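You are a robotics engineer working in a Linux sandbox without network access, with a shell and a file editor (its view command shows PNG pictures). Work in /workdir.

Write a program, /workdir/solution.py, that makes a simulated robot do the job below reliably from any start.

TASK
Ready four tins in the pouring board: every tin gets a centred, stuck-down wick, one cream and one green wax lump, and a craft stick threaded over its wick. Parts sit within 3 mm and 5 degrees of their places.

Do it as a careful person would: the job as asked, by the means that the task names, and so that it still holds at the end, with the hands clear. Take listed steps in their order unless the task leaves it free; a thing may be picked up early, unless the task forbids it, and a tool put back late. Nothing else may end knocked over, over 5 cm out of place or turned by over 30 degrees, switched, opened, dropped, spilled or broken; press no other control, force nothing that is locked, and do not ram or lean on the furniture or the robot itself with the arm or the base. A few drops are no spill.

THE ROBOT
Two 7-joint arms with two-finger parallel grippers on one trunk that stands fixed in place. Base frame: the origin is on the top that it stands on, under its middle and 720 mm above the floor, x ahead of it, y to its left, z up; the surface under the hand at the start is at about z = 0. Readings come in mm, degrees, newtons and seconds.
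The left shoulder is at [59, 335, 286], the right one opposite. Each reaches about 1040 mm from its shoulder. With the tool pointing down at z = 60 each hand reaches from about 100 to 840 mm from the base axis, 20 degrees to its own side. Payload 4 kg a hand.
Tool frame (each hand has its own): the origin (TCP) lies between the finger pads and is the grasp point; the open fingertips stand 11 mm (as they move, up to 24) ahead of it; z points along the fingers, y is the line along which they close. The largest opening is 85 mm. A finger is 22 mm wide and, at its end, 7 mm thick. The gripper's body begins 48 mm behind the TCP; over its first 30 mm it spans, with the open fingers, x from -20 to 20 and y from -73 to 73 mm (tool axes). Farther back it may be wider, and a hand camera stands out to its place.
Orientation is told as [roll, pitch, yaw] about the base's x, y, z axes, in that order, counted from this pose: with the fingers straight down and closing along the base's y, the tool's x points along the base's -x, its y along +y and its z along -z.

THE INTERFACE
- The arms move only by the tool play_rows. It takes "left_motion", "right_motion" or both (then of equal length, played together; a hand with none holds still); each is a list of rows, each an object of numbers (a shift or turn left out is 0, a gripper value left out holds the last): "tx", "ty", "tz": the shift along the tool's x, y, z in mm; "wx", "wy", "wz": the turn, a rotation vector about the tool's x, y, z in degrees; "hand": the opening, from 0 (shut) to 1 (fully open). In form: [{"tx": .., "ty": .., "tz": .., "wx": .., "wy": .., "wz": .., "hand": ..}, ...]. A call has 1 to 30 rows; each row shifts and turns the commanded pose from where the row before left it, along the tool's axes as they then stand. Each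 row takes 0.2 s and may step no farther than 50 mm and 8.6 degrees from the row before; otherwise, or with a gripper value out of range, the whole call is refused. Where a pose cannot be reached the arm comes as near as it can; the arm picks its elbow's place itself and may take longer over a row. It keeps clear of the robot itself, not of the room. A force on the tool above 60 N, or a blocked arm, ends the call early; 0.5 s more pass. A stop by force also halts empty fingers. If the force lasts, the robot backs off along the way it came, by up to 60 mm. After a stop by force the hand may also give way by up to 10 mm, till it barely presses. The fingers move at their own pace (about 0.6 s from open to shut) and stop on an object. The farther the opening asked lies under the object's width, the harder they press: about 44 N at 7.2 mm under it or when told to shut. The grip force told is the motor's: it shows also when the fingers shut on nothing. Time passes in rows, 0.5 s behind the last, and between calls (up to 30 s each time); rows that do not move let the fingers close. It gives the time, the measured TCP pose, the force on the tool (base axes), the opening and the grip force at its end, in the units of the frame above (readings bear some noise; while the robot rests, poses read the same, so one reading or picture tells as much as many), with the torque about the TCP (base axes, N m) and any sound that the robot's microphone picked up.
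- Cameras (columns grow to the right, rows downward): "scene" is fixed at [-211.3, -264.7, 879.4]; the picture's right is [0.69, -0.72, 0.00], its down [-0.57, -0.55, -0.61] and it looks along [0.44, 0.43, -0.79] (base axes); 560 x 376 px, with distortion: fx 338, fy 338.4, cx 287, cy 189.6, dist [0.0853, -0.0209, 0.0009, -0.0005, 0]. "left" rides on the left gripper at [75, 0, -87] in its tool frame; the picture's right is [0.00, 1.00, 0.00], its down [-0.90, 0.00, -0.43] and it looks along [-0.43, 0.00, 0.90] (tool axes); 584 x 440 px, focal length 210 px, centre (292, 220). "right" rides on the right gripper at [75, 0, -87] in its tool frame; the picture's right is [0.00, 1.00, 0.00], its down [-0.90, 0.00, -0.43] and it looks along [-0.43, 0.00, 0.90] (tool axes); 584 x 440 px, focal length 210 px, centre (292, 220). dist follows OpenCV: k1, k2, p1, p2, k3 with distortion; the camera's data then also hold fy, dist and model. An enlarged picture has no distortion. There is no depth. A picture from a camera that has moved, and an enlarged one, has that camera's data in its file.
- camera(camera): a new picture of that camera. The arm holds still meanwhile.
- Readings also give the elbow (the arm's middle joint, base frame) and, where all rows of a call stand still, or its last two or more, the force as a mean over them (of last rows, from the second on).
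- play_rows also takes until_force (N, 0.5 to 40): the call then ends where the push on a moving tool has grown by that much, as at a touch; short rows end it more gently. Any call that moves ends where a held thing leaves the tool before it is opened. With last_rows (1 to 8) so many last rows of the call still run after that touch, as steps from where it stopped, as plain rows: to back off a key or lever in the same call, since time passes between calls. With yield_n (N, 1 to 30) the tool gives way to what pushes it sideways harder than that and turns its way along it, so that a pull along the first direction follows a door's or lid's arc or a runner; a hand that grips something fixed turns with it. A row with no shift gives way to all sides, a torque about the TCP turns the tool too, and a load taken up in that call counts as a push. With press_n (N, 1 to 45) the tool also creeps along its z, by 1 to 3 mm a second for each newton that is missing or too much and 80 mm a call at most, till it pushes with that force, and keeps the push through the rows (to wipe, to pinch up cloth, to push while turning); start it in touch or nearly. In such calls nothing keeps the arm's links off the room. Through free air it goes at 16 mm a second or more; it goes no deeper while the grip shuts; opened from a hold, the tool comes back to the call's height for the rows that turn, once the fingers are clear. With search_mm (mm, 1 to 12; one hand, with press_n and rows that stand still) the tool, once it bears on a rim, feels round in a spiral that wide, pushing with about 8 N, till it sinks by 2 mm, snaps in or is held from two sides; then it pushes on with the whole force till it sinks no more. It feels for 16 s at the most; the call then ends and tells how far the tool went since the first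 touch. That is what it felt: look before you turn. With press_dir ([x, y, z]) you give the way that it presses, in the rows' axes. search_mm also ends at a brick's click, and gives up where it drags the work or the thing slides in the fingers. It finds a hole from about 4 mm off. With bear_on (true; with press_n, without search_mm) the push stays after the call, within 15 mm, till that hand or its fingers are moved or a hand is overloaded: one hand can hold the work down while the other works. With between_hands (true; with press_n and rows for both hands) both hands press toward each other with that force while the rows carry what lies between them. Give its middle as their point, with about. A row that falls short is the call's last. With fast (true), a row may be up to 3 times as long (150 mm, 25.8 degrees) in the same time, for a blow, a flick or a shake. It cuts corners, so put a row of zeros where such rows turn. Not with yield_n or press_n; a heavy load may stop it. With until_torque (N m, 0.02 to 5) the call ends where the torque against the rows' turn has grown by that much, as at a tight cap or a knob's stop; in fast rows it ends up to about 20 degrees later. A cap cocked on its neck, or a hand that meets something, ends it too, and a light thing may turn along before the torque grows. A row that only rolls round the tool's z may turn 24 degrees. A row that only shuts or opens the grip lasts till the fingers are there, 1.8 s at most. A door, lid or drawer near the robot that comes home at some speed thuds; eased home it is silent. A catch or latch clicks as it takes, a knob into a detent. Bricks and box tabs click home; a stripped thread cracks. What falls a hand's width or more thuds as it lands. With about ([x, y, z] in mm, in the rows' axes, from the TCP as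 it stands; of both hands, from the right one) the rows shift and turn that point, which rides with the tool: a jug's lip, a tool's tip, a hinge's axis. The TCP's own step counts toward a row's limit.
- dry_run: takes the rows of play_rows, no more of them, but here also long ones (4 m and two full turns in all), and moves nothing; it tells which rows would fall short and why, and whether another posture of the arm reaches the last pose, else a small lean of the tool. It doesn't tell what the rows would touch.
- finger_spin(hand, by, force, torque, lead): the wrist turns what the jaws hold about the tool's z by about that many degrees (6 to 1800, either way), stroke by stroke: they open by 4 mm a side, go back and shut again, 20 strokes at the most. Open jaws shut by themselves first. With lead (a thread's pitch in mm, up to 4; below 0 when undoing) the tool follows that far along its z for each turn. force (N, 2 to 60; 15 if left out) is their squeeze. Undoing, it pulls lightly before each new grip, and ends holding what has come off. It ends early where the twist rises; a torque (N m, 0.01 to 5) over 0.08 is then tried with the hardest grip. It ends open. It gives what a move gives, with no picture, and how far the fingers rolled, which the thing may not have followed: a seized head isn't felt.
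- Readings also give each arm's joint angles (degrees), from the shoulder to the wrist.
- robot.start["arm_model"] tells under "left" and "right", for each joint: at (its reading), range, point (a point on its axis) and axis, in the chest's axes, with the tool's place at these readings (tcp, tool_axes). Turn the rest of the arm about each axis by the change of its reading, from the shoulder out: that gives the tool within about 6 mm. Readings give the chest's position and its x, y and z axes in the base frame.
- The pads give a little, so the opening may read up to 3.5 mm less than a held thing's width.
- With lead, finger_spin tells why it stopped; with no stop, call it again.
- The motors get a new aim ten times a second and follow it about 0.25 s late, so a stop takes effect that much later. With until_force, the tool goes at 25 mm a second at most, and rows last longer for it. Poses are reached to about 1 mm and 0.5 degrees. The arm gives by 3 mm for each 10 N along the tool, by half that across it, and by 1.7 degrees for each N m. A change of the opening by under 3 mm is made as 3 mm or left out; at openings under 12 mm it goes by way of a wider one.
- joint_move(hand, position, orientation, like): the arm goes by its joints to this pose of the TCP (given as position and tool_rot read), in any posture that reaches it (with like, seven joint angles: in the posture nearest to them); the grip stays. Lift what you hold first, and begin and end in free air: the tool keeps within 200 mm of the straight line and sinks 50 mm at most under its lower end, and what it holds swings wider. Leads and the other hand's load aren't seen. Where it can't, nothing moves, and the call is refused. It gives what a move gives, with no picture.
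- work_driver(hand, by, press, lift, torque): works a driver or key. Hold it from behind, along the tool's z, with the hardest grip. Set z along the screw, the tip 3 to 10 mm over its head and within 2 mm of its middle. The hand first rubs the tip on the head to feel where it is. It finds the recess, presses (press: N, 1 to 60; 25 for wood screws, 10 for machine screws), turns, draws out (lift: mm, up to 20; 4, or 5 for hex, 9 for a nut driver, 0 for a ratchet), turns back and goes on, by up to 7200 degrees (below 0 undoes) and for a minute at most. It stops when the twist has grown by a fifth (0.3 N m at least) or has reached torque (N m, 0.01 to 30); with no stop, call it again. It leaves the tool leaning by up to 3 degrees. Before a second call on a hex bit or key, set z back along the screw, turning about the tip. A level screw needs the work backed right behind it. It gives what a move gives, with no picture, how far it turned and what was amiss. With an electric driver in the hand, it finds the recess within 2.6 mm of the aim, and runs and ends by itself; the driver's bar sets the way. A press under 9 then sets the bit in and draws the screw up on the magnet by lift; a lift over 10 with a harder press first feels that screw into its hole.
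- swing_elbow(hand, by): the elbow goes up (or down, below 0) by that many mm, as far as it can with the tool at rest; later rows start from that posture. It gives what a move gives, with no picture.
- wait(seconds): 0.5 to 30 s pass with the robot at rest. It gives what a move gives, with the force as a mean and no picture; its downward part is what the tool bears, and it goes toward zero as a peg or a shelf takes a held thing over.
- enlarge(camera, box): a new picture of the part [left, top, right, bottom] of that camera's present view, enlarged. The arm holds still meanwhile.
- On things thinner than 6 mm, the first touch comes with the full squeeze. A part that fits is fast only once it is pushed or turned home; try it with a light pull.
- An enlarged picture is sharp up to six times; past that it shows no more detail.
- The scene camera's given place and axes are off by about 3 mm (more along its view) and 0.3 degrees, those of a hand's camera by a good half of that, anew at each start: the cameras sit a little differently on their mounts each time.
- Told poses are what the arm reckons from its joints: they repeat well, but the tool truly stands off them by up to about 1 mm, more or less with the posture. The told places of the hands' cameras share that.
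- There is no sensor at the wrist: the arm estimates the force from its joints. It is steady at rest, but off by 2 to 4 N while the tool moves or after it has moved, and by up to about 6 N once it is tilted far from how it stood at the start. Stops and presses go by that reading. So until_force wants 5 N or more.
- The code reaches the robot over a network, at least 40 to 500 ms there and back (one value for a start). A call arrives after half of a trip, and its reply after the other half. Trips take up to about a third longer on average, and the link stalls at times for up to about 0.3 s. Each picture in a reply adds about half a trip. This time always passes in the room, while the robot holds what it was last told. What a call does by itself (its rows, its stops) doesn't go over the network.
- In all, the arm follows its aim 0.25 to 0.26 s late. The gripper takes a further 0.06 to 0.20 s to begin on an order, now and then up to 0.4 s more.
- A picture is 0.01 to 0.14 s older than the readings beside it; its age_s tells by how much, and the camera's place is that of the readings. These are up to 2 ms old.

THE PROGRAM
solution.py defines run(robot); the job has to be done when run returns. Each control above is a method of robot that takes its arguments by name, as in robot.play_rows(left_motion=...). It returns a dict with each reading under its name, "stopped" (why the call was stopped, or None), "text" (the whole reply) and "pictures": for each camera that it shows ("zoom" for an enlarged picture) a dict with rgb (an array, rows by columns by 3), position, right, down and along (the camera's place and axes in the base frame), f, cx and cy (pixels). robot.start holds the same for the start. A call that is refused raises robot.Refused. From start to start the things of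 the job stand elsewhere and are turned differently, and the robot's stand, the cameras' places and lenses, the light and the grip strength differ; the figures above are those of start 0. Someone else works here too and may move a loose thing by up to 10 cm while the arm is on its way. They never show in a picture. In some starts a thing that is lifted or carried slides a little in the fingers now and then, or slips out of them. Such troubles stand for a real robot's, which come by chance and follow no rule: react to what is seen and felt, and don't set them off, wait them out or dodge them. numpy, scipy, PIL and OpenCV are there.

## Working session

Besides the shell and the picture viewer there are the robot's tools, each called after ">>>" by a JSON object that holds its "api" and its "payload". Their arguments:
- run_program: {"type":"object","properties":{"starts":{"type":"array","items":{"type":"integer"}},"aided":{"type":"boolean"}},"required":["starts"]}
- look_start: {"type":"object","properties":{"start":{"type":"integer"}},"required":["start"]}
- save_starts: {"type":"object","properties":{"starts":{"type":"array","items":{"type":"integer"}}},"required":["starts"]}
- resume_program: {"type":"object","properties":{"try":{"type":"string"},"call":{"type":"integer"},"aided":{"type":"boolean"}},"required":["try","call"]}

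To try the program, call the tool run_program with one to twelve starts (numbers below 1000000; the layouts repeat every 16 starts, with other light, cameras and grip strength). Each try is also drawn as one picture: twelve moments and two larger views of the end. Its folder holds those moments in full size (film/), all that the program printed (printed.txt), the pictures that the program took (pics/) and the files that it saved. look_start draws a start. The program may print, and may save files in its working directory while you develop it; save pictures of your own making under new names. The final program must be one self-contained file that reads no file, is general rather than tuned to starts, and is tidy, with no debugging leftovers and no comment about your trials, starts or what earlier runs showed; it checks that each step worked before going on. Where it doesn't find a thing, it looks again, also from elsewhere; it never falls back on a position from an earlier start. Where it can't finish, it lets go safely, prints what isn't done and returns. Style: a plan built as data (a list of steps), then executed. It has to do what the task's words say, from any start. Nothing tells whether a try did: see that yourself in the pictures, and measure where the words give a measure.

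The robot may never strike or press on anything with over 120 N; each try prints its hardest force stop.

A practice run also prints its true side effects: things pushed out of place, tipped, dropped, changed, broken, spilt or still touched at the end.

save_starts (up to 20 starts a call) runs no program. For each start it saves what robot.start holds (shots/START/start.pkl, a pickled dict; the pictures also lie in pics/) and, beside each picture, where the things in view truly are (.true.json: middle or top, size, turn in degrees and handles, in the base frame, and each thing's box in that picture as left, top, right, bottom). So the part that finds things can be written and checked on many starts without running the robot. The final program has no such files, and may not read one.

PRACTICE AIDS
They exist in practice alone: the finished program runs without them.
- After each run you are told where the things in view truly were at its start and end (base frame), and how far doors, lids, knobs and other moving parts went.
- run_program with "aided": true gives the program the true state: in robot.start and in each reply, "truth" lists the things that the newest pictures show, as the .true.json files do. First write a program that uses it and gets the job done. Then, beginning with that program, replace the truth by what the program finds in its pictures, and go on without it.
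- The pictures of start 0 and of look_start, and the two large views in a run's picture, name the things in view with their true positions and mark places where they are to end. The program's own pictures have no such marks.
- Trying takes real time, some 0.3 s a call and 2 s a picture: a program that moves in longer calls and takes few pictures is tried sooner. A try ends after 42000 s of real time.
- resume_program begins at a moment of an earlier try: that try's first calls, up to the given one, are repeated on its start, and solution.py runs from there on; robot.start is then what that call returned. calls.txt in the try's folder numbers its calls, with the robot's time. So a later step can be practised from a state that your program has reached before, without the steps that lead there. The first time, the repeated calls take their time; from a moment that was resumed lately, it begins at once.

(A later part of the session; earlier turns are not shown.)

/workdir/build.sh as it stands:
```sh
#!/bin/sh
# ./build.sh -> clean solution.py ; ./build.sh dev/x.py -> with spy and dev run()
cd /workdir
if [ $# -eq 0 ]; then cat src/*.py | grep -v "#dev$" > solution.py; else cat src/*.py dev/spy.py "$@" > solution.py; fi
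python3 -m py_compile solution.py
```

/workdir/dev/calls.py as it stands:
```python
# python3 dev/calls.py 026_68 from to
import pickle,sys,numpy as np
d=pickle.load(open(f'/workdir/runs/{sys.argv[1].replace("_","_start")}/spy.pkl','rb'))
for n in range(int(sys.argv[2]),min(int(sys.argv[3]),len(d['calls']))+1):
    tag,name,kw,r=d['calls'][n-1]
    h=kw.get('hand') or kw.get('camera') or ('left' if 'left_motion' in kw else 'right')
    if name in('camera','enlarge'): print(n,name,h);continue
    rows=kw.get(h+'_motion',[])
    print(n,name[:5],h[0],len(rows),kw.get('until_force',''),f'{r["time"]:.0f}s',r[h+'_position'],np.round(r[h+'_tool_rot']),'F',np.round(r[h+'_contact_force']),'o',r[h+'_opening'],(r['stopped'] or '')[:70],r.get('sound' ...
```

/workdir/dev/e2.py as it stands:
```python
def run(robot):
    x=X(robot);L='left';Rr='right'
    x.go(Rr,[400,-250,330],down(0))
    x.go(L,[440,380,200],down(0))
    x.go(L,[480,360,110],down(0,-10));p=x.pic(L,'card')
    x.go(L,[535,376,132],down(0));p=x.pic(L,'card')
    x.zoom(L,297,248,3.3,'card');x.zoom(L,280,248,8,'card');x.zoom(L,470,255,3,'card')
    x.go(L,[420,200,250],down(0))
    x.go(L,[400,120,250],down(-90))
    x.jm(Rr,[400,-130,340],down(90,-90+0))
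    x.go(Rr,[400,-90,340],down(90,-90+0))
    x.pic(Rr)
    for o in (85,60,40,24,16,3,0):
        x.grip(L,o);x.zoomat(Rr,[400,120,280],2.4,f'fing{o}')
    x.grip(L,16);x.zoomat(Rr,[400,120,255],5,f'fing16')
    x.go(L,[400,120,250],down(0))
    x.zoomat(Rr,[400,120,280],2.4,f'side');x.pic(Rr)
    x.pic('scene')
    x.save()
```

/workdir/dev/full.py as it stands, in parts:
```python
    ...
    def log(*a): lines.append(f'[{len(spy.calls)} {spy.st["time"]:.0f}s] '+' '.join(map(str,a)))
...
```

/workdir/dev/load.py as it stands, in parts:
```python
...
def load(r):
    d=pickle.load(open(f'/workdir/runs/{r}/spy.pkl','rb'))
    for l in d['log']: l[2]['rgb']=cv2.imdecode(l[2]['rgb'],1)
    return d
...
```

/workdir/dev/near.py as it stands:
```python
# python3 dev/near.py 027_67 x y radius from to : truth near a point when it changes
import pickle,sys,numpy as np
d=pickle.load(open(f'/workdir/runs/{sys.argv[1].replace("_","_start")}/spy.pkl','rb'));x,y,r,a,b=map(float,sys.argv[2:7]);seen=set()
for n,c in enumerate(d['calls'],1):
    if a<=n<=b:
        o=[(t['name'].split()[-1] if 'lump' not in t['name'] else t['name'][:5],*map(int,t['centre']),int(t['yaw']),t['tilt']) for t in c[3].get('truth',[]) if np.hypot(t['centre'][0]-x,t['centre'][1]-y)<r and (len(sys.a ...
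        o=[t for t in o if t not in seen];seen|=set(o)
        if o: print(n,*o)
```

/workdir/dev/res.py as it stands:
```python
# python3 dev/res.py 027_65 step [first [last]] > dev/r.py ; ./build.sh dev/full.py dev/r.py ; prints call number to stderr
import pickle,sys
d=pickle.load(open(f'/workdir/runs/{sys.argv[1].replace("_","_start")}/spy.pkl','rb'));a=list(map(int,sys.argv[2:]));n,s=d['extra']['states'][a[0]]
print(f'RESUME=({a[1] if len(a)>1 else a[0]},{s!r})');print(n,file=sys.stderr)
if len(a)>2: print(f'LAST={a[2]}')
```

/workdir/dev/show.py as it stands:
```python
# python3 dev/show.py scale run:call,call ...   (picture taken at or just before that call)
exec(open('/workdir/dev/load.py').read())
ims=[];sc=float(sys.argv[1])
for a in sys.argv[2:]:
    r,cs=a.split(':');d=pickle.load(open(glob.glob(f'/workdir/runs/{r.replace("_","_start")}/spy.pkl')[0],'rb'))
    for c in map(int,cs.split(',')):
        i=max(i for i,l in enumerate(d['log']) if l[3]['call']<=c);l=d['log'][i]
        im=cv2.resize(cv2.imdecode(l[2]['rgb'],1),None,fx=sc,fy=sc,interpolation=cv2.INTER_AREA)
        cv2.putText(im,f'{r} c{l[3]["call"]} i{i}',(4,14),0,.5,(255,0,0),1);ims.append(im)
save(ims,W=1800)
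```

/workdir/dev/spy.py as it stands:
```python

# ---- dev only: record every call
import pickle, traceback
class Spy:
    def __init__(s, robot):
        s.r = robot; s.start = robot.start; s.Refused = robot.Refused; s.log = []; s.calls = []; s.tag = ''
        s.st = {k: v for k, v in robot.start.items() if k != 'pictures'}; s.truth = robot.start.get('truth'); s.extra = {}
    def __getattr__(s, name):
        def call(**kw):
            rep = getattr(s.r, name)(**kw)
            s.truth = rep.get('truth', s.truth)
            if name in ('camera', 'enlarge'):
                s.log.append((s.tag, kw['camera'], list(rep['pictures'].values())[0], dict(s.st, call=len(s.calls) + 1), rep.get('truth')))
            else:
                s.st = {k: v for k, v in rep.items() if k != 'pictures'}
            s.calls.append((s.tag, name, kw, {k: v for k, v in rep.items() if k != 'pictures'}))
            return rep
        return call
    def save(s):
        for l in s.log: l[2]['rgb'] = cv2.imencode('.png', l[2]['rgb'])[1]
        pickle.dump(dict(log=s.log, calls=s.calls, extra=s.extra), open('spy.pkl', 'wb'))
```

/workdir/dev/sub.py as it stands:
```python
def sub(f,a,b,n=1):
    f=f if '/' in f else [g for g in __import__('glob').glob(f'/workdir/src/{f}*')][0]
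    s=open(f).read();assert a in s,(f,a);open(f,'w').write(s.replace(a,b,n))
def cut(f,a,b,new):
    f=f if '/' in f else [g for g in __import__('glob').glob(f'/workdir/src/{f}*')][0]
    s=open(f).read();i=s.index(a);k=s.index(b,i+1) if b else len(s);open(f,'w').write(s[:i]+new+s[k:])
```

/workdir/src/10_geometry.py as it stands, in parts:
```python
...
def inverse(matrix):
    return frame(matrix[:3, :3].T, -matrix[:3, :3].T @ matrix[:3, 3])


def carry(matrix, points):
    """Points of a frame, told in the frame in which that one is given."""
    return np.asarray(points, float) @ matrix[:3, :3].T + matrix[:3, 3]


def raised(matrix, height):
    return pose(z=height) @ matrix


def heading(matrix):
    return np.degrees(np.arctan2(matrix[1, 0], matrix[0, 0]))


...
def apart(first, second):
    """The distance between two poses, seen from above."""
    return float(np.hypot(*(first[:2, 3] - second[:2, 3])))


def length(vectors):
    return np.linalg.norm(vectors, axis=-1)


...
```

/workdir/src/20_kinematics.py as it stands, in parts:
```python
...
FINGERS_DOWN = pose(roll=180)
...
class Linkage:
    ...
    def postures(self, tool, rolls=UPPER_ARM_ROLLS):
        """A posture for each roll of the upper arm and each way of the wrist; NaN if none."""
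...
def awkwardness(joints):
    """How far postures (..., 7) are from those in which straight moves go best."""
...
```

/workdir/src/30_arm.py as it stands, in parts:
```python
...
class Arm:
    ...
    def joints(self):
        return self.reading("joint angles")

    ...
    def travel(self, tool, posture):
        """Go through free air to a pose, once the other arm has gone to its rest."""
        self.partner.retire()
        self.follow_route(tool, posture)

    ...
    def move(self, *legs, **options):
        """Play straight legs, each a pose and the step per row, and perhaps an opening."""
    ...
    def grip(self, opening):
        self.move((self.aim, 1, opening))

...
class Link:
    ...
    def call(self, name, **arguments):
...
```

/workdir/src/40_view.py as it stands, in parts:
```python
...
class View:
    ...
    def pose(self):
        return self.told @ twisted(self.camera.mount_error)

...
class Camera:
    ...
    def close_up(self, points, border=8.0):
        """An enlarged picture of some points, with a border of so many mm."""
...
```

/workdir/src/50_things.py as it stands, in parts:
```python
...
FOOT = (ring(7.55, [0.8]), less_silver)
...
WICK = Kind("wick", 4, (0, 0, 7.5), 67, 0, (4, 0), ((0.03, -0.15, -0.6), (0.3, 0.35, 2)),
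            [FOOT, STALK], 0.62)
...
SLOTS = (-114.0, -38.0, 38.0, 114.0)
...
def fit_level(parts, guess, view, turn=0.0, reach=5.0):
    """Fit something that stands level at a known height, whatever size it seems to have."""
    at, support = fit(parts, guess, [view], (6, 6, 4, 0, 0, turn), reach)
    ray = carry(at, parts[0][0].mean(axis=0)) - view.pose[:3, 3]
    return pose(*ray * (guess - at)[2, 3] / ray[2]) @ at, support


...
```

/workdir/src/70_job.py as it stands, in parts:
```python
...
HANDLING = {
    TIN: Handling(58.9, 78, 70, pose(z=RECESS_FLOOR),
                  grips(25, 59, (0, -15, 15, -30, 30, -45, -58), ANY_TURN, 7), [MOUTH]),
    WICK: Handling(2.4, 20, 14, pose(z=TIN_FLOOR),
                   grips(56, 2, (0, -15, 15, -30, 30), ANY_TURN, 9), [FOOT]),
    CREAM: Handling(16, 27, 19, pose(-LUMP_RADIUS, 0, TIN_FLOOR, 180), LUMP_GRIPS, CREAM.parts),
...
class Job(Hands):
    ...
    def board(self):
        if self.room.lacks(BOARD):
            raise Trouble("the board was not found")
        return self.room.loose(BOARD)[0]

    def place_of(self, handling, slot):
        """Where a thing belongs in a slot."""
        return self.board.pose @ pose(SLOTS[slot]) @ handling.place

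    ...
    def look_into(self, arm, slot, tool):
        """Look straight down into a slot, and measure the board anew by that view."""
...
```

```bash
cd /workdir && tail -n +15 runs/010_start4/printed.txt | cut -c1-110 | head -24; echo; tail -n +15 runs/011_start4/printed.txt | cut -c1-110 | head -12; echo; tail -9 runs/013_start4/printed.txt | cut -c1-120; awk '{print $1,$2,$3}' runs/018_start4/printed.txt | tr '\n' ';'; python3 - <<'E'
import pickle
d=pickle.load(open('runs/029_start65/spy.pkl','rb'))
print([t for t in d['calls'][4][3]['truth'] if 'footed' in t['name']][0]);print(d['calls'][3][3]['text'][:300]); print([k for k in d['calls'][3][3] if not k.startswith(('left','right'))])
E
```

```text
   T wick [369.0, 173.0, 44.0] 6.0 0 [11.0, 78.0]
{'tz': -1.5} 3 [368.4, 172.3, 70.6] [0.1, 0.3, 0.0] 2.4  []
   T wick [369.0, 173.0, 46.0] 7.0 0 [13.0, 80.0]
{'tz': 2.25} 10 [369.2, 172.0, 68.9] [-2.9, 1.2, 19.3] 2.4  []
   T wick [369.0, 173.0, 44.0] 7.0 0 [11.0, 78.0]
{'tz': -1.5} 3 [368.9, 172.1, 69.0] [0.0, 0.1, 0.3] 2.4  []
   T wick [369.0, 173.0, 44.0] 7.0 0 [11.0, 78.0]
{'tz': 3.25} 10 [369.0, 171.7, 64.4] [-4.0, 1.5, 22.4] 2.4  []
   T wick [369.0, 173.0, 44.0] 7.0 0 [11.0, 78.0]
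{'tz': -1.5} 3 [368.6, 172.6, 65.3] [-0.2, 0.8, -0.5] 2.4  []
   T wick [369.0, 174.0, 45.0] 8.0 0 [12.0, 79.0]
grip 14 14.1 0.1 [368.9, 172.4, 63.3] [0.2, 0.4, 0.5] None
   T wick [369.0, 174.0, 45.0] 8.0 0 [11.0, 78.0]

{'tz': 1} 12 [369.3, 171.7, 76.3] [-0.1, 1.3, 2.7] 2.4 ): the force on the tool changed by as muc []
   T wick [369.0, 172.0, 84.0] 9.0 0 [51.0, 118.0]
grip 7 7.2 0.1 [369.2, 172.5, 76.3] [-0.5, 0.8, 0.2] None
{'tz': 2} 22 [369.0, 172.7, 76.5] [-1.5, 0.7, 0.1] 7.2 : the force on the tool changed by as much []
   T wick [371.0, 173.0, 84.0] 8.0 0 [51.0, 118.0]
{'tz': 4.5} 4 [369.1, 172.6, 76.1] [-2.8, 2.9, 11.1] 7.2  []
{'tz': 4.5} 4 [369.4, 172.6, 75.9] [-5.5, 3.4, 21.0] 8.0  []
{'tz': 4.5} 4 [370.6, 171.7, 74.7] [-3.2, 2.3, 28.4] 2.4  []
{'tz': 4.5} 4 [370.9, 171.1, 76.0] [-1.5, 0.1, 4.6] 2.4 : the force on the tool passed its limit a [('stops so
{'tz': -20} 2 [369.9, 171.5, 114.4] [-0.2, 0.0, -0.9] 6.7 : the held thing left the tool; the comman [('stops 
grip 0 2.4 37.0 [369.9, 171.5, 114.3] [-0.3, 0.0, -1.0] None
{'tz': -1} 3 [369.9, 171.5, 115.3] [-0.5, -0.6, 0.1] 2.4  [('stops so far', '1, the hardest at 79 N')]

press5,15 STUCK [426.0, 622.0, 25.0] -119.0 0 [428.0, 622.0, 41.0] 110.0 0 [-2.8, -1.7, 10.7]
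press5,15 STUCK [426.0, 622.0, 25.0] -119.0 0 [428.0, 622.0, 41.0] 110.0 0 [-2.5, -1.6, 10.9]
press5,15 STUCK [426.0, 622.0, 25.0] -119.0 0 [428.0, 622.0, 41.0] 110.0 0 [-1.9, -1.3, 10.9]
up STUCK [426.0, 622.0, 146.0] -119.0 0 [428.0, 622.0, 162.0] 110.0 0 None
tilt STUCK [405.0, 622.0, 152.0] -116.0 30 [416.0, 622.0, 165.0] 108.0 30 None
tilt STUCK [395.0, 622.0, 163.0] -109.0 52 [409.0, 622.0, 172.0] 103.0 52 None
tilt STUCK [394.0, 622.0, 163.0] -109.0 53 [409.0, 622.0, 172.0] 102.0 53 None
back STUCK [506.0, 622.0, 80.0] -114.0 37 [498.0, 622.0, 94.0] 106.0 37 None
jerk STUCK [445.0, 621.0, 160.0] -114.0 37 [437.0, 622.0, 174.0] 106.0 37 None
p1 75.6 free;p2 75.4 free;p3 75.4 free;p4 75.7 STUCK;p6 69.8 free;p7 75.6 free;p1 75.4 STUCK;p2 74.7 free;p3 75.2 free;p4 74.9 STUCK;p6 64.8 free;p7 76.6 free;p1 76.0 STUCK;p2 75.1 free;p3 74.7 free;p4 75.7 free;p6 63.9 free;p7 75.8 free;p1 75.0 free;p2 74.2 free;p3 76.1 free;p4 88.2 free;p6 64.0 free;p7 75.5 free;p1 73.5 free;p2 74.2 free;p3 74.4 free;p4 75.4 free;p6 63.8 free;p7 75.2 free;{'name': 'sticky-footed wick', 'centre': [494.0, 165.0, 45.0], 'size': [15.0, 15.0, 67.0], 'yaw': -1.0, 'tilt': 0, 'foot_top_z': [11.0, 78.0]}
time: 489.3
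left_position: [427.4, 202.1, 37.9]
left_tool_rot: [0.1, -0.2, 105.7]
left_contact_force: [-0.3, 0.8, 0.7]
left_mean force: [0.25, 0.81, 1.02]
left_torque: [-0.17, -0.43, 0.14]
left_opening: 58.0
left_finger_force: 29.9
left_joint angles: [19.2, 35.8, 0.1, 116.9, 0.1, 27.4, 55.1]
left_el
['stopped', 'text', 'time', 'chest position', 'chest axes', 'truth']
```

```bash
cd /workdir && ls pics | head -50 | tr '\n' ' '; ls runs | head -12 | tr '\n' ' '; cat runs/017_start4/printed.txt | cut -c1-100; sed -n 13,30p runs/018_start4/printed.txt | tr '\n' ';'
```

```text
m.png m2.png scenes0.png scenes1.png 002_start1 003_start12 004_start4 005_start4 006_start4 007_start4 008_start4 009_start4 010_start4 011_start4 012_start4 013_start4 [519.5, 70.3, 90.1] [519.8, 69.4, 21.8] 57.9 {'name': 'small gold tin', 'centre': [521.0, 71.0, 20.0
open pressing 5N (74.9, ' the force on the to') tilts 51 51 16.2
open pressing 5N (79.9, 'the force on the too') tilts 51 51 17.1
open pressing 5N (75.0, 'the force on the too') tilts 52 62 30.5
p1 76.0 STUCK 55 55;p2 75.1 free 54 64;p3 74.7 free 54 64;p4 75.7 free 54 54;p6 63.9 free 55 3;p7 75.8 free 55 64;p1 75.0 free 55 55;p2 74.2 free 54 64;p3 76.1 free 54 71;p4 88.2 free 55 64;p6 64.0 free 55 6;p7 75.5 free 55 65;p1 73.5 free 55 55;p2 74.2 free 55 65;p3 74.4 free 55 65;p4 75.4 free 55 55;p6 63.8 free 56 8;p7 75.2 free 56 66;
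```

```bash
cd /workdir && ls runs/002_start1/pics runs/003_start12/pics runs/002_start1 runs/003_start12 | grep -v json | tr '\n' ' '; cat dev/e2.py | tail -14
```

```text
runs/002_start1: calls.txt film film.png pics printed.txt solution.py  runs/002_start1/pics: 000_left.png 000_right.png 000_scene.png 001_zoom.png 002_zoom.png 003_zoom.png 004_zoom.png 005_zoom.png 006_zoom.png 007_zoom.png 008_zoom.png 009_left.png  runs/003_start12: pics  runs/003_start12/pics: 000_left.png 000_right.png 000_scene.png     x.go(L,[535,376,132],down(0));p=x.pic(L,'card')
    x.zoom(L,297,248,3.3,'card');x.zoom(L,280,248,8,'card');x.zoom(L,470,255,3,'card')
    x.go(L,[420,200,250],down(0))
    x.go(L,[400,120,250],down(-90))
    x.jm(Rr,[400,-130,340],down(90,-90+0))
    x.go(Rr,[400,-90,340],down(90,-90+0))
    x.pic(Rr)
    for o in (85,60,40,24,16,3,0):
        x.grip(L,o);x.zoomat(Rr,[400,120,280],2.4,f'fing{o}')
    x.grip(L,16);x.zoomat(Rr,[400,120,255],5,f'fing16')
    x.go(L,[400,120,250],down(0))
    x.zoomat(Rr,[400,120,280],2.4,f'side');x.pic(Rr)
    x.pic('scene')
    x.save()
```

```bash
cd /workdir && python3 - <<'E'
exec(open('/workdir/dev/load.py').read())
save([cv2.imread(f'runs/002_start1/pics/00{i}_zoom.png')[...,::-1].copy() for i in range(1,7)],W=1800)
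E
```

```text
(no output)
```

View /workdir/pics/m.png

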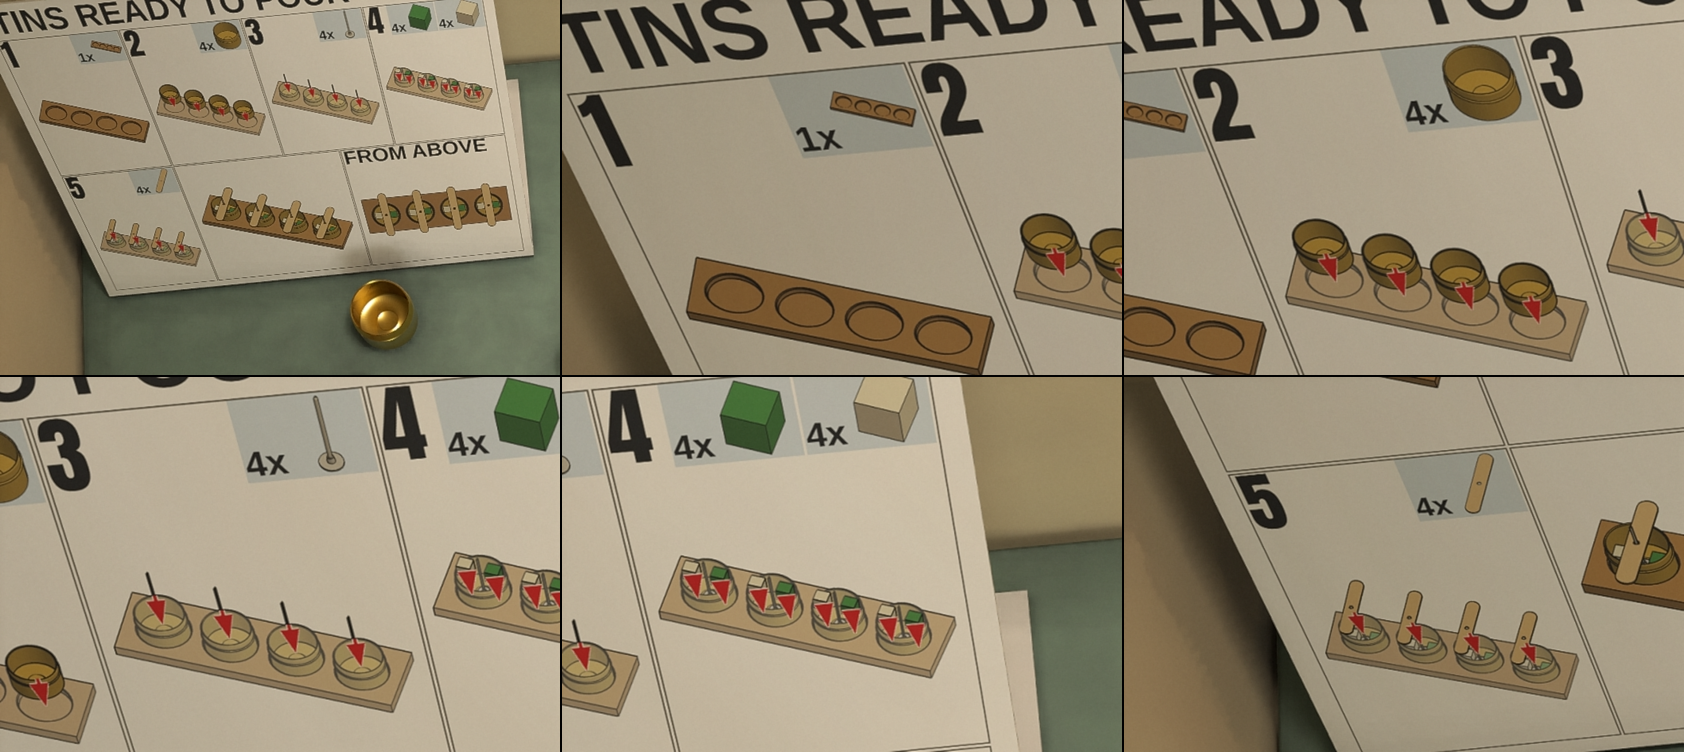

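```bash
cd /workdir && cat > dev/glue.py <<'E'
def after(job,spy,log):
    arm=job.arms[0]
    def rows(rs,**k):
        r=job.link.call('play_rows',left_motion=rs,**k)
        if r['stopped']: arm.aim=arm.tool
        else: arm.aim=arm.aim@pose(*[sum(x.get(a,0) for x in rs) for a in ('tx','ty','tz')])
        return r['left_contact_force']
    def tilt():
        B=job.board.pose;best=None
        for slot in (1,2):
            for turn in (45,135,225,315):
                for sg in (1,-1):
                    g=B@pose(SLOTS[slot],0,38,turn)@FINGERS_DOWN;P=B@pose(z=130)
                    way=[raised(g,90),g,raised(g,110)]+[P@pose(roll=sg*a)@inverse(P)@raised(g,110) for a in (20,40,55)]
                    Q=np.array([arm.linkage.postures(t)[0] for t in way])
                    if np.isfinite(Q).all() and np.abs(np.diff(Q,axis=0)).max()<45:
                        c=awkwardness(Q).max()+.2*abs(Q[0,6]-arm.joints[6])
                        if best is None or c<best[0]: best=(c,way,Q[0],sg)
        _,way,q,sg=best
        arm.grip(68);arm.travel(way[0],q);arm.move((way[1],20));arm.grip(50)
        arm.move((way[2],15),*[(t,15) for t in way[3:]],*[(way[-1],1)]*5)
        arm.move(*[(t,15) for t in way[4:1:-1]],(raised(way[1],1),12));arm.grip(68);arm.move((way[0],25));return sg
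    def find(s,sg):
        v=job.look_into(arm,s,job.board.pose@pose(yaw=90)@FINGERS_DOWN);c=job.place_of(HANDLING[WICK],s)
        T=[t for t in spy.truth if 'footed' in t['name'] and length((t['centre']-c[:3,3])[:2])<33]
        if T: return pose(*T[0]['centre'][:2],11),T[0]['tilt']
        at,su=max((fit_level([FOOT],c@pose(x,y),v) for x,y in ((0,0),(0,-19*sg),(6,-18*sg),(-6,-18*sg))),key=lambda r:r[1]);return at,-su
    def H(p,z): return pose(*p[:2,3],z,heading(job.board.pose)+90)@FINGERS_DOWN
    exec(PROTOCOLS,env:=dict(globals(),rows=rows,arm=arm,H=H,job=job,spy=spy));order=env['order'];sg=1
    W=[find(s,sg) for s in range(4)]
    while order:
        done=[]
        for s in range(4):
            if not order or W[s][1]>6: continue
            f=order.pop(0);w=W[s][0];c=job.place_of(HANDLING[WICK],s)
            arm.move((H(w,125),30,14),(H(w,82),20));arm.grip(0);arm.move((H(w,87),2),(H(c,87),6))
            note=f(c);arm.move((H(arm.aim,125),15));done.append((s,f.__name__,note))
        if not done: break
        sg=tilt();W=[find(s,sg) for s in range(4)]
        for s,name,note in done:
            dist=apart(W[s][0],job.place_of(HANDLING[WICK],s));log('GLUE',name,'STUCK' if dist<4 else 'free',s,round(dist,1),round(W[s][1],1),note)
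E
cat > dev/prot.py <<'E'
PROTOCOLS='''
O={'hand':14/85}
def touch(n=12,**k): rows([{'tz':1}]*n,until_force=6,**k)
def sep12(c): touch();f=rows([{'tz':5}]+[{}]*15);rows([O]);return f
def same12(c): touch();rows([{'tz':5}]+[{}]*15+[O])
def same20(c): touch();rows([{'tz':8}]+[{}]*15+[O])
def over(c): touch();rows([O]);arm.move((H(c,107),15));arm.grip(0)
def toptap(c): over(c);rows([{'tz':1}]*10+[{'tz':-10}],until_force=6,last_rows=1)
def top15fast(c): over(c);touch();f=rows([{'tz':6}]+[{}]*10);rows([{'tz':-30}]);return f
def top30slow(c): over(c);touch();f=rows([{'tz':4}]*3+[{}]*10);rows([{'tz':-2}]*9);return f
def down(c): touch();rows([{'hand':7/85}]);arm.move((H(c,40),10));touch()
def foot15(c): down(c);f=rows([{'tz':6}]+[{}]*10);rows([{'tz':-2}]*6+[O]);return f
def foot35(c): down(c);f=rows([{'tz':4.5}]*3+[{}]*10);o=arm.opening;rows([{'tz':-2}]*10+[O]);return f,o
P=[sep12,same12,same20,toptap,top15fast,top30slow,foot15,foot35]
order=P+P[1:]+P[:1]+P[2:]+P[:2]
'''
E
./build.sh dev/full.py dev/r.py dev/glue.py dev/prot.py
```

```text
(no output)
```

>>> {"api": "resume_program", "payload": {"try": "027_start65", "call": 287, "aided": true}}

```text
start 65: the program ran to its end; ended at 1060 s after 314 calls; force stops 0; side effects: none; picture: runs/030_start65/film.png
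truly, at the start (base frame, mm): pouring board middle [393.0, 220.0, 9.0], turned -30.0 degrees; small gold tin middle [798.0, 402.0, 20.0], turned -14.0 degrees; sticky-footed wick middle [205.0, 207.0, 37.0], turned -72.0 degrees; soy wax lump middle [424.0, 455.0, 9.0], turned -88.0 degrees; green wax lump middle [600.0, 423.0, 9.0], turned -163.0 degrees; drilled craft stick middle [324.0, 69.0, 15.0], turned -129.0 degrees; small gold tin middle [612.0, 534.0, 20.0], turned -9.0 degrees; sticky-footed wick middle [162.0, 193.0, 37.0], turned -72.0 degrees; soy wax lump middle [587.0, 687.0, 9.0], turned -123.0 degrees; green wax lump middle [713.0, 527.0, 15.0], turned 174.0 degrees; drilled craft stick middle [294.0, 32.0, 15.0], turned -129.0 degrees; small gold tin middle [616.0, 307.0, 20.0], turned -87.0 degrees; sticky-footed wick middle [118.0, 179.0, 37.0], turned -72.0 degrees; soy wax lump middle [493.0, 536.0, 9.0], turned -170.0 degrees; green wax lump middle [767.0, 513.0, 15.0], turned -26.0 degrees; drilled craft stick middle [263.0, -5.0, 15.0], turned -129.0 degrees
truly, at the end (base frame, mm): pouring board middle [394.0, 222.0, 9.0], turned -28.0 degrees; small gold tin middle [293.0, 276.0, 28.0], turned -163.0 degrees; soy wax lump middle [424.0, 455.0, 9.0], turned -88.0 degrees; green wax lump middle [600.0, 423.0, 9.0], turned -163.0 degrees; drilled craft stick middle [324.0, 69.0, 15.0], turned -129.0 degrees; small gold tin middle [361.0, 240.0, 28.0], turned -82.0 degrees; soy wax lump middle [587.0, 687.0, 9.0], turned -123.0 degrees; drilled craft stick middle [294.0, 32.0, 15.0], turned -129.0 degrees; small gold tin middle [494.0, 168.0, 28.0], turned -115.0 degrees; sticky-footed wick middle [370.0, 256.0, 44.0], turned -137.0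 degrees; soy wax lump middle [493.0, 536.0, 9.0], turned -170.0 degrees; drilled craft stick middle [263.0, -5.0, 15.0], turned -129.0 degrees; small gold tin middle [427.0, 204.0, 28.0], turned -106.0 degrees; sticky-footed wick middle [293.0, 276.0, 44.0], turned -91.0 degrees; soy wax lump middle [497.0, 632.0, 9.0], turned 68.0 degrees; drilled craft stick middle [233.0, -42.0, 15.0], turned -129.0 degrees
```

```bash
cd /workdir && grep GLUE runs/030_start65/log.txt | cut -d' ' -f4- | sort; tail -7 runs/030_start65/log.txt | cut -c1-150 | grep -v GLUE
```

```text
foot15 STUCK 0 0.7 0 [-2.3, 2.1, 12.2]
foot15 STUCK 2 1.1 0 [-0.6, 1.6, 14.9]
foot15 free 1 18.6 0 [-4.0, 2.6, 14.5]
foot35 STUCK 1 0.8 0 ([-2.0, 0.0, 25.8], 7.5)
foot35 STUCK 3 0.8 0 ([-3.5, -1.0, 38.3], 6.4)
foot35 free 2 18.9 0 ([-7.5, 3.3, 34.5], 2.3)
same12 STUCK 0 0.2 0 None
same12 STUCK 1 0.9 0 None
same12 STUCK 3 0.7 0 None
same20 STUCK 1 0.9 0 None
same20 STUCK 2 0.6 0 None
same20 free 0 19.1 0 None
sep12 STUCK 0 0.7 0 [-0.6, 0.6, 10.4]
sep12 free 2 19.0 0 [-1.9, -0.6, 13.1]
sep12 free 3 19.2 0 [-2.0, 0.5, 14.2]
top15fast STUCK 0 0.2 0 [-0.4, 0.0, 10.8]
top15fast free 2 19.7 0 [-2.7, 0.4, 14.3]
top15fast free 3 19.0 0 [-2.1, -0.4, 17.5]
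top30slow STUCK 0 0.8 0 [-1.8, 1.9, 19.3]
top30slow free 1 19.2 0 [-1.0, 0.5, 23.4]
top30slow free 3 19.1 0 [-2.2, 0.3, 29.9]
toptap free 1 18.9 0 None
toptap free 2 19.2 0 None
toptap free 3 19.5 0 None
[314 1060s]   board [394.  221.6 151.8] [100 100]
[314 1060s] left [-0.69, -0.64, 0.18, -0.05, -0.09, -0.21]
[314 1060s] right [0.0, 0.0, 0.0, 0.0, 0.0, 0.0]
```

```bash
cd /workdir && python3 dev/calls.py 030_65 10 44 | cut -c1-100; python3 - <<'E'
import pickle
d=pickle.load(open('runs/030_start65/spy.pkl','rb'))
S=set()
for r in ('030_start65','027_start65','027_start68'):
  d=pickle.load(open(f'runs/{r}/spy.pkl','rb'))
  import re
  for c in d['calls']:
    for l in c[3]['text'].split('\n'):
        if not re.match(r'(left_|right_|time|chest|truth)',l): S.add(re.sub(r'[-0-9.]+','#',l)[:330])
print('\n'.join(sorted(S)[:14]))
E
```

```text
10 play_ l 1  494s [494.3, 165.6, 82.0] [ 0.  0. 61.] F [ 1. -0.  1.] o 2.3  
11 play_ l 4  496s [493.8, 165.3, 86.8] [ 0.  0. 61.] F [-0. -0.  0.] o 2.3  
12 play_ l 12 6 498s [494.0, 164.7, 81.8] [ 0.  0. 61.] F [0. 0. 2.] o 2.3 stopped in row 10 (left h
13 play_ l 16  502s [494.1, 164.7, 81.8] [-0.  0. 61.] F [-1.  1. 10.] o 2.3  
14 play_ l 1  504s [494.0, 164.7, 81.7] [ 0.  0. 61.] F [0. 0. 1.] o 14.0  
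15 play_ l 4  505s [493.3, 164.7, 125.5] [ 0.  0. 61.] F [ 0. -2. -1.] o 14.0  
16 play_ l 6  507s [427.4, 201.8, 82.2] [ 0.  0. 61.] F [-1. -0.  1.] o 14.0  
17 play_ l 1  508s [427.4, 201.8, 82.4] [ 0.  0. 60.] F [-1.  0.  0.] o 2.3  
18 play_ l 4  510s [427.5, 202.4, 87.3] [ 0.  0. 60.] F [-0.  0. -1.] o 2.3  
19 play_ l 12 6 512s [427.5, 202.5, 82.4] [ 0.  0. 60.] F [1. 1. 1.] o 2.3 stopped in row 8 (left ha
20 play_ l 17  517s [427.0, 202.4, 77.2] [ 0.  0. 60.] F [1. 0. 0.] o 14.0  
21 play_ l 4  518s [426.8, 202.7, 125.6] [-0.  0. 61.] F [-0. -1. -1.] o 14.0  
22 play_ l 6  520s [361.7, 239.7, 81.5] [ 0.  0. 61.] F [-0.  0. -0.] o 14.0  
23 play_ l 1  521s [361.5, 239.8, 81.3] [ 0.  0. 61.] F [-0.  0. -0.] o 2.3  
24 play_ l 4  523s [360.5, 239.4, 86.6] [ 0.  0. 61.] F [-0.  0. -1.] o 2.3  
25 play_ l 12 6 525s [360.8, 239.1, 81.3] [ 0.  0. 61.] F [-0. -0.  0.] o 2.3 stopped in row 8 (left
26 play_ l 17  530s [360.5, 239.1, 72.8] [ 0. -0. 61.] F [-1. -0. -0.] o 14.0  
27 play_ l 4  531s [359.9, 239.2, 125.1] [-0. -0. 61.] F [ 2.  1. -1.] o 14.0  
28 play_ l 6  533s [295.6, 277.2, 81.4] [-0. -0. 61.] F [1. 0. 1.] o 14.0  
29 play_ l 1  534s [295.5, 277.2, 81.6] [-0. -0. 61.] F [1. 0. 0.] o 2.3  
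30 play_ l 4  535s [294.6, 276.7, 87.0] [-0. -0. 61.] F [ 1.  0. -0.] o 2.3  
31 play_ l 12 6 538s [294.5, 276.7, 81.7] [-0. -0. 61.] F [1. 0. 0.] o 2.3 stopped in row 9 (left ha
32 play_ l 1  539s [294.5, 276.6, 81.6] [-0. -0. 61.] F [ 1.  0. -0.] o 14.0  
33 play_ l 2  540s [294.7, 277.1, 107.2] [-0. -0. 61.] F [ 1.  1. -1.] o 14.0  
34 play_ l 1  541s [294.7, 277.1, 107.0] [-0. -0. 61.] F [ 1.  1. -1.] o 0.0  
35 play_ l 11 6 544s [294.9, 277.1, 111.5] [-0. -0. 61.] F [-0.  1. -1.] o 0.0  
36 play_ l 2  545s [294.9, 276.9, 129.9] [-0. -0. 61.] F [-0.  1. -0.] o 0.0  
37 play_ l 1  546s [294.9, 276.9, 129.9] [-0. -0. 61.] F [-0.  1. -1.] o 68.0  
38 joint l 0  550s [361.1, 239.1, 128.2] [  0.   0. 106.] F [-0.  1. -0.] o 68.0  
39 play_ l 5  551s [360.9, 239.3, 37.3] [  0.   0. 106.] F [ 0. -0. -0.] o 68.0  
40 play_ l 1  552s [361.0, 239.7, 38.3] [  0.   0. 106.] F [ 0. -0. -0.] o 58.0  
41 play_ l 22  558s [368.2, 252.6, 141.1] [ 45.  35. 121.] F [ 0.  1. -2.] o 58.0  
42 play_ l 19  562s [360.9, 239.7, 38.9] [  0.   0. 105.] F [-0.  1. -3.] o 58.0  
43 play_ l 1  563s [361.0, 239.7, 39.0] [  0.   0. 105.] F [-0.  1.  0.] o 68.0  
44 play_ l 4  564s [361.6, 239.4, 128.6] [  0.   0. 105.] F [ 0.  0. -0.] o 68.0  
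# times; it has an f, cx and cy of its own
a touch in row #; it went on from row #
left joints allow a turn about the tool's z of: [#, #]
right joints allow a turn about the tool's z of: [#, #]
stopped in row # (left hand): the force on the tool changed by as much as was asked; the commanded pose now lies on the row's line, as far along as the tool got
stopped in row # (left hand): the held thing left the tool; the commanded pose is now the measured one
taken
```

```bash
cd /workdir && python3 - <<'E'
exec(open('dev/sub.py').read())
sub('/workdir/dev/glue.py',"done.append((s,f.__name__,note))","done.append((s,f.__name__,(note,'lean',find(s,1)[1])));arm.camera.close_up(carry(c,FOOT[0]))")
E
cat > dev/prot.py <<'E'
PROTOCOLS='''
O={'hand':14/85}
def touch(n=12,**k): rows([{'tz':1}]*n,until_force=6,**k)
def mk(name,ang,rs):
    def f(c):
        F=raised(c,5);arm.move((F@pose(pitch=ang)@inverse(F)@H(c,87),5));touch();rows(rs)
        rows([{'tz':-10}]*4)
    f.__name__=name;return f
P=[mk('L3_12',3,[{'tz':5}]+[{}]*6+[O]),mk('L3_5',3,[{'tz':2}]+[{}]*6+[O]),mk('L3_down',3,[{'tz':2}]+[{}]*5+[dict(O,tz=2)]+[{'tz':2}]*3),
   mk('L2_down',2,[{'tz':2}]+[{}]*5+[dict(O,tz=2)]+[{'tz':2}]*3),mk('L0_down',0,[{'tz':2}]+[{}]*5+[dict(O,tz=2)]+[{'tz':2}]*3)]
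order=P*8
'''
E
./build.sh dev/full.py dev/r.py dev/glue.py dev/prot.py
```

```text
(no output)
```

>>> {"api": "resume_program", "payload": {"try": "027_start65", "call": 287, "aided": true}}

```text
start 65: the program ran to its end; ended at 1385 s after 608 calls; force stops 0; side effects: none; picture: runs/031_start65/film.png
truly, at the start (base frame, mm): pouring board middle [393.0, 220.0, 9.0], turned -30.0 degrees; small gold tin middle [798.0, 402.0, 20.0], turned -14.0 degrees; sticky-footed wick middle [205.0, 207.0, 37.0], turned -72.0 degrees; soy wax lump middle [424.0, 455.0, 9.0], turned -88.0 degrees; green wax lump middle [600.0, 423.0, 9.0], turned -163.0 degrees; drilled craft stick middle [324.0, 69.0, 15.0], turned -129.0 degrees; small gold tin middle [612.0, 534.0, 20.0], turned -9.0 degrees; sticky-footed wick middle [162.0, 193.0, 37.0], turned -72.0 degrees; soy wax lump middle [587.0, 687.0, 9.0], turned -123.0 degrees; green wax lump middle [713.0, 527.0, 15.0], turned 174.0 degrees; drilled craft stick middle [294.0, 32.0, 15.0], turned -129.0 degrees; small gold tin middle [616.0, 307.0, 20.0], turned -87.0 degrees; sticky-footed wick middle [118.0, 179.0, 37.0], turned -72.0 degrees; soy wax lump middle [493.0, 536.0, 9.0], turned -170.0 degrees; green wax lump middle [767.0, 513.0, 15.0], turned -26.0 degrees; drilled craft stick middle [263.0, -5.0, 15.0], turned -129.0 degrees
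truly, at the end (base frame, mm): pouring board middle [392.0, 219.0, 9.0], turned -30.0 degrees; small gold tin middle [293.0, 276.0, 28.0], turned -164.0 degrees; soy wax lump middle [424.0, 455.0, 9.0], turned -88.0 degrees; green wax lump middle [600.0, 423.0, 9.0], turned -163.0 degrees; drilled craft stick middle [324.0, 69.0, 15.0], turned -129.0 degrees; small gold tin middle [359.0, 238.0, 28.0], turned -84.0 degrees; soy wax lump middle [587.0, 687.0, 9.0], turned -123.0 degrees; drilled craft stick middle [294.0, 32.0, 15.0], turned -129.0 degrees; small gold tin middle [491.0, 162.0, 28.0], turned -117.0 degrees; sticky-footed wick middle [360.0, 237.0, 45.0], turned -89.0 degrees; soy wax lump middle [493.0, 536.0, 9.0], turned -170.0 degrees; drilled craft stick middle [263.0, -5.0, 15.0], turned -129.0 degrees; small gold tin middle [425.0, 200.0, 28.0], turned -108.0 degrees; sticky-footed wick middle [293.0, 276.0, 45.0], turned -93.0 degrees; soy wax lump middle [497.0, 632.0, 9.0], turned 68.0 degrees; drilled craft stick middle [233.0, -42.0, 15.0], turned -129.0 degrees
```

```bash
cd /workdir && grep GLUE runs/031_start65/log.txt | awk '{a[$4]=a[$4]" | "$5" s"$6" "$NF} END{for(k in a) print k,a[k]}'; tail -7 runs/031_start65/log.txt | cut -c1-150 | grep -v GLUE
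```

```text
L3_12  | free s0 0) | free s1 0) | STUCK s2 0) | STUCK s3 0) | free s0 0) | STUCK s1 0) | STUCK s2 0) | STUCK s3 0)
L3_down  | STUCK s2 0) | STUCK s3 0) | free s0 0) | free s1 0) | STUCK s2 0) | STUCK s3 0) | free s0 0) | STUCK s1 0)
L2_down  | STUCK s3 0) | free s0 0) | STUCK s1 0) | free s2 0) | STUCK s3 0) | free s0 0) | STUCK s1 0) | STUCK s2 0)
L0_down  | STUCK s0 0) | STUCK s1 0) | STUCK s2 0) | STUCK s3 0) | STUCK s0 0) | STUCK s1 0) | STUCK s2 0) | STUCK s3 0)
L3_5  | free s1 0) | STUCK s2 0) | STUCK s3 0) | free s0 0) | free s1 0) | STUCK s2 0) | free s3 0) | STUCK s0 0)
[608 1384s]   board [392.3 218.8 150. ] [100 100]
[608 1384s] left [-0.69, -0.64, 0.18, -0.05, -0.09, -0.21]
[608 1384s] right [0.0, 0.0, 0.0, 0.0, 0.0, 0.0]
```

```bash
cd /workdir && sed -i 's/,(note,.lean.,find(s,1)\[1\])));arm.camera.close_up(carry(c,FOOT\[0\]))/,note))/' dev/glue.py && grep -c close_up dev/glue.py; cat > dev/prot.py <<'E'
PROTOCOLS='''
O={'hand':14/85}
def touch(n=12,**k): rows([{'tz':1}]*n,until_force=6,**k)
def mk(push):
    def f(c):
        touch();p=arm.tool;rows([{'tz':2}]+[{}]*5+[dict(O,tz=2)]+[{'tz':2}]*3);rows([{'tz':-8}]*2)
        if push:
            rows([{'ty':(5.8+push)/6}]*6);y=(inverse(p)@arm.tool)[1,3]-(arm.opening-2.5)/2;T=[t['tilt'] for t in spy.truth if 'footed' in t['name'] and length((t['centre']-c[:3,3])[:2])<33]
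            rows([{'ty':-(5.8+push)/6}]*6);return f'{y:.1f}/{T}'
    f.__name__=f'push{push}';return f
P=[mk(p) for p in (0,.4,.9,1.8,4)]
order=P*6
'''
E
./build.sh dev/full.py dev/r.py dev/glue.py dev/prot.py
```

```text
0
```

>>> {"api": "resume_program", "payload": {"try": "027_start65", "call": 287, "aided": true}}

```text
start 65: the program ran to its end; ended at 1173 s after 394 calls; force stops 0; side effects: none; picture: runs/032_start65/film.png
truly, at the start (base frame, mm): pouring board middle [393.0, 220.0, 9.0], turned -30.0 degrees; small gold tin middle [798.0, 402.0, 20.0], turned -14.0 degrees; sticky-footed wick middle [205.0, 207.0, 37.0], turned -72.0 degrees; soy wax lump middle [424.0, 455.0, 9.0], turned -88.0 degrees; green wax lump middle [600.0, 423.0, 9.0], turned -163.0 degrees; drilled craft stick middle [324.0, 69.0, 15.0], turned -129.0 degrees; small gold tin middle [612.0, 534.0, 20.0], turned -9.0 degrees; sticky-footed wick middle [162.0, 193.0, 37.0], turned -72.0 degrees; soy wax lump middle [587.0, 687.0, 9.0], turned -123.0 degrees; green wax lump middle [713.0, 527.0, 15.0], turned 174.0 degrees; drilled craft stick middle [294.0, 32.0, 15.0], turned -129.0 degrees; small gold tin middle [616.0, 307.0, 20.0], turned -87.0 degrees; sticky-footed wick middle [118.0, 179.0, 37.0], turned -72.0 degrees; soy wax lump middle [493.0, 536.0, 9.0], turned -170.0 degrees; green wax lump middle [767.0, 513.0, 15.0], turned -26.0 degrees; drilled craft stick middle [263.0, -5.0, 15.0], turned -129.0 degrees
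truly, at the end (base frame, mm): pouring board middle [394.0, 222.0, 9.0], turned -29.0 degrees; small gold tin middle [294.0, 277.0, 28.0], turned -163.0 degrees; soy wax lump middle [424.0, 455.0, 9.0], turned -88.0 degrees; green wax lump middle [600.0, 423.0, 9.0], turned -163.0 degrees; drilled craft stick middle [324.0, 69.0, 15.0], turned -129.0 degrees; small gold tin middle [361.0, 240.0, 28.0], turned -83.0 degrees; sticky-footed wick middle [433.0, 222.0, 45.0], turned -106.0 degrees; soy wax lump middle [587.0, 687.0, 9.0], turned -123.0 degrees; drilled craft stick middle [294.0, 32.0, 15.0], turned -129.0 degrees; small gold tin middle [494.0, 167.0, 28.0], turned -116.0 degrees; sticky-footed wick middle [360.0, 240.0, 45.0], turned -95.0 degrees; soy wax lump middle [493.0, 536.0, 9.0], turned -170.0 degrees; drilled craft stick middle [263.0, -5.0, 15.0], turned -129.0 degrees; small gold tin middle [427.0, 204.0, 28.0], turned -106.0 degrees; sticky-footed wick middle [301.0, 294.0, 45.0], turned -110.0 degrees; soy wax lump middle [497.0, 632.0, 9.0], turned 68.0 degrees
```

```bash
cd /workdir && grep GLUE runs/032_start65/log.txt | awk '{a[$4]=a[$4]" | "$5" s"$6" "$NF} END{for(k in a) print k,a[k]}'; tail -7 runs/032_start65/log.txt | cut -c1-150 | grep -v GLUE | head -3
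```

```text
push0.9  | free s2 1.4/[2] | free s3 0.9/[1] | free s0 0.7/[] | free s1 0.9/[] | free s2 1.4/[1] | free s3 0.7/[1]
push0  | STUCK s0 None | STUCK s1 None | STUCK s2 None | STUCK s3 None | STUCK s0 None | STUCK s1 None
push4  | free s0 4.4/[] | free s1 4.6/[] | free s2 4.0/[4] | free s3 3.7/[4] | free s0 3.5/[] | free s1 4.4/[]
push1.8  | free s3 2.3/[3] | free s0 2.4/[] | free s1 2.6/[] | free s2 2.1/[2] | free s3 1.6/[1] | free s0 1.9/[]
push0.4  | free s1 0.3/[] | free s2 0.1/[0] | STUCK s3 -0.6/[0] | free s0 0.1/[] | free s1 0.9/[] | STUCK s2 -0.2/[0]
[390 1170s]   board [393.6 221.5 151.3] [100  95]
[392 1172s]   board [394.  221.6 151.3] [100  97]
[394 1173s]   board [393.9 221.8 151.3] [100  96]
```

```bash
cd /workdir; python3 dev/calls.py 027_68 209 212 | cut -c1-140; python3 dev/near.py 027_68 245 -230 60 205 215 wick;python3 dev/calls.py 027_70 96 98 | cut -c1-140; python3 dev/near.py 027_70 500 0 200 90 105 " tin";  python3 dev/calls.py 026_68 54 54 | cut -c1-140; python3 dev/show.py .6 027_64:153,157,192 027_65:462 027_67:52 027_68:275,280,285,325,497
```

```text
209 play_ l 6 9 424s [247.8, -204.7, 74.7] [  -0.    0. -150.] F [-0. -0. -1.] o 20.1  
210 play_ l 1  426s [247.8, -204.7, 75.0] [  -0.    0. -150.] F [-0. -0. -1.] o 2.5  
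211 enlarge left
212 play_ l 8  429s [247.3, -204.9, 153.5] [  -0.    0. -150.] F [ 1.  0. -2.] o 0.0 stopped in row 8 (left hand): the held thing left the t
205 ('wick', 247, -205, 37, 5, 0)
210 ('wick', 247, -205, 37, 4, 0)
212 ('wick', 263, -245, 7, 22, 96)
96 enlarge right
97 play_ r 8  218s [569.9, 59.3, 131.9] [ 0. -0. 90.] F [-2. -1. -1.] o 58.5  
98 joint r 0  221s [325.0, 128.6, 134.5] [ -0.   0. 118.] F [-2. -2.  1.] o 51.4 stopped (right hand): the held thing left the tool; the com
90 ('tin', 571, 60, 20, 164, 0)
95 ('tin', 570, 60, 20, 164, 0)
97 ('tin', 570, 59, 115, 164, 0)
98 ('tin', 403, 86, 20, -161, 0)
54 play_ l 8  131s [460.9, 375.9, 132.7] [  -0.    0. -165.] F [-0.  0. -2.] o 51.5 stopped in row 8 (left hand): the held thing left the to
```

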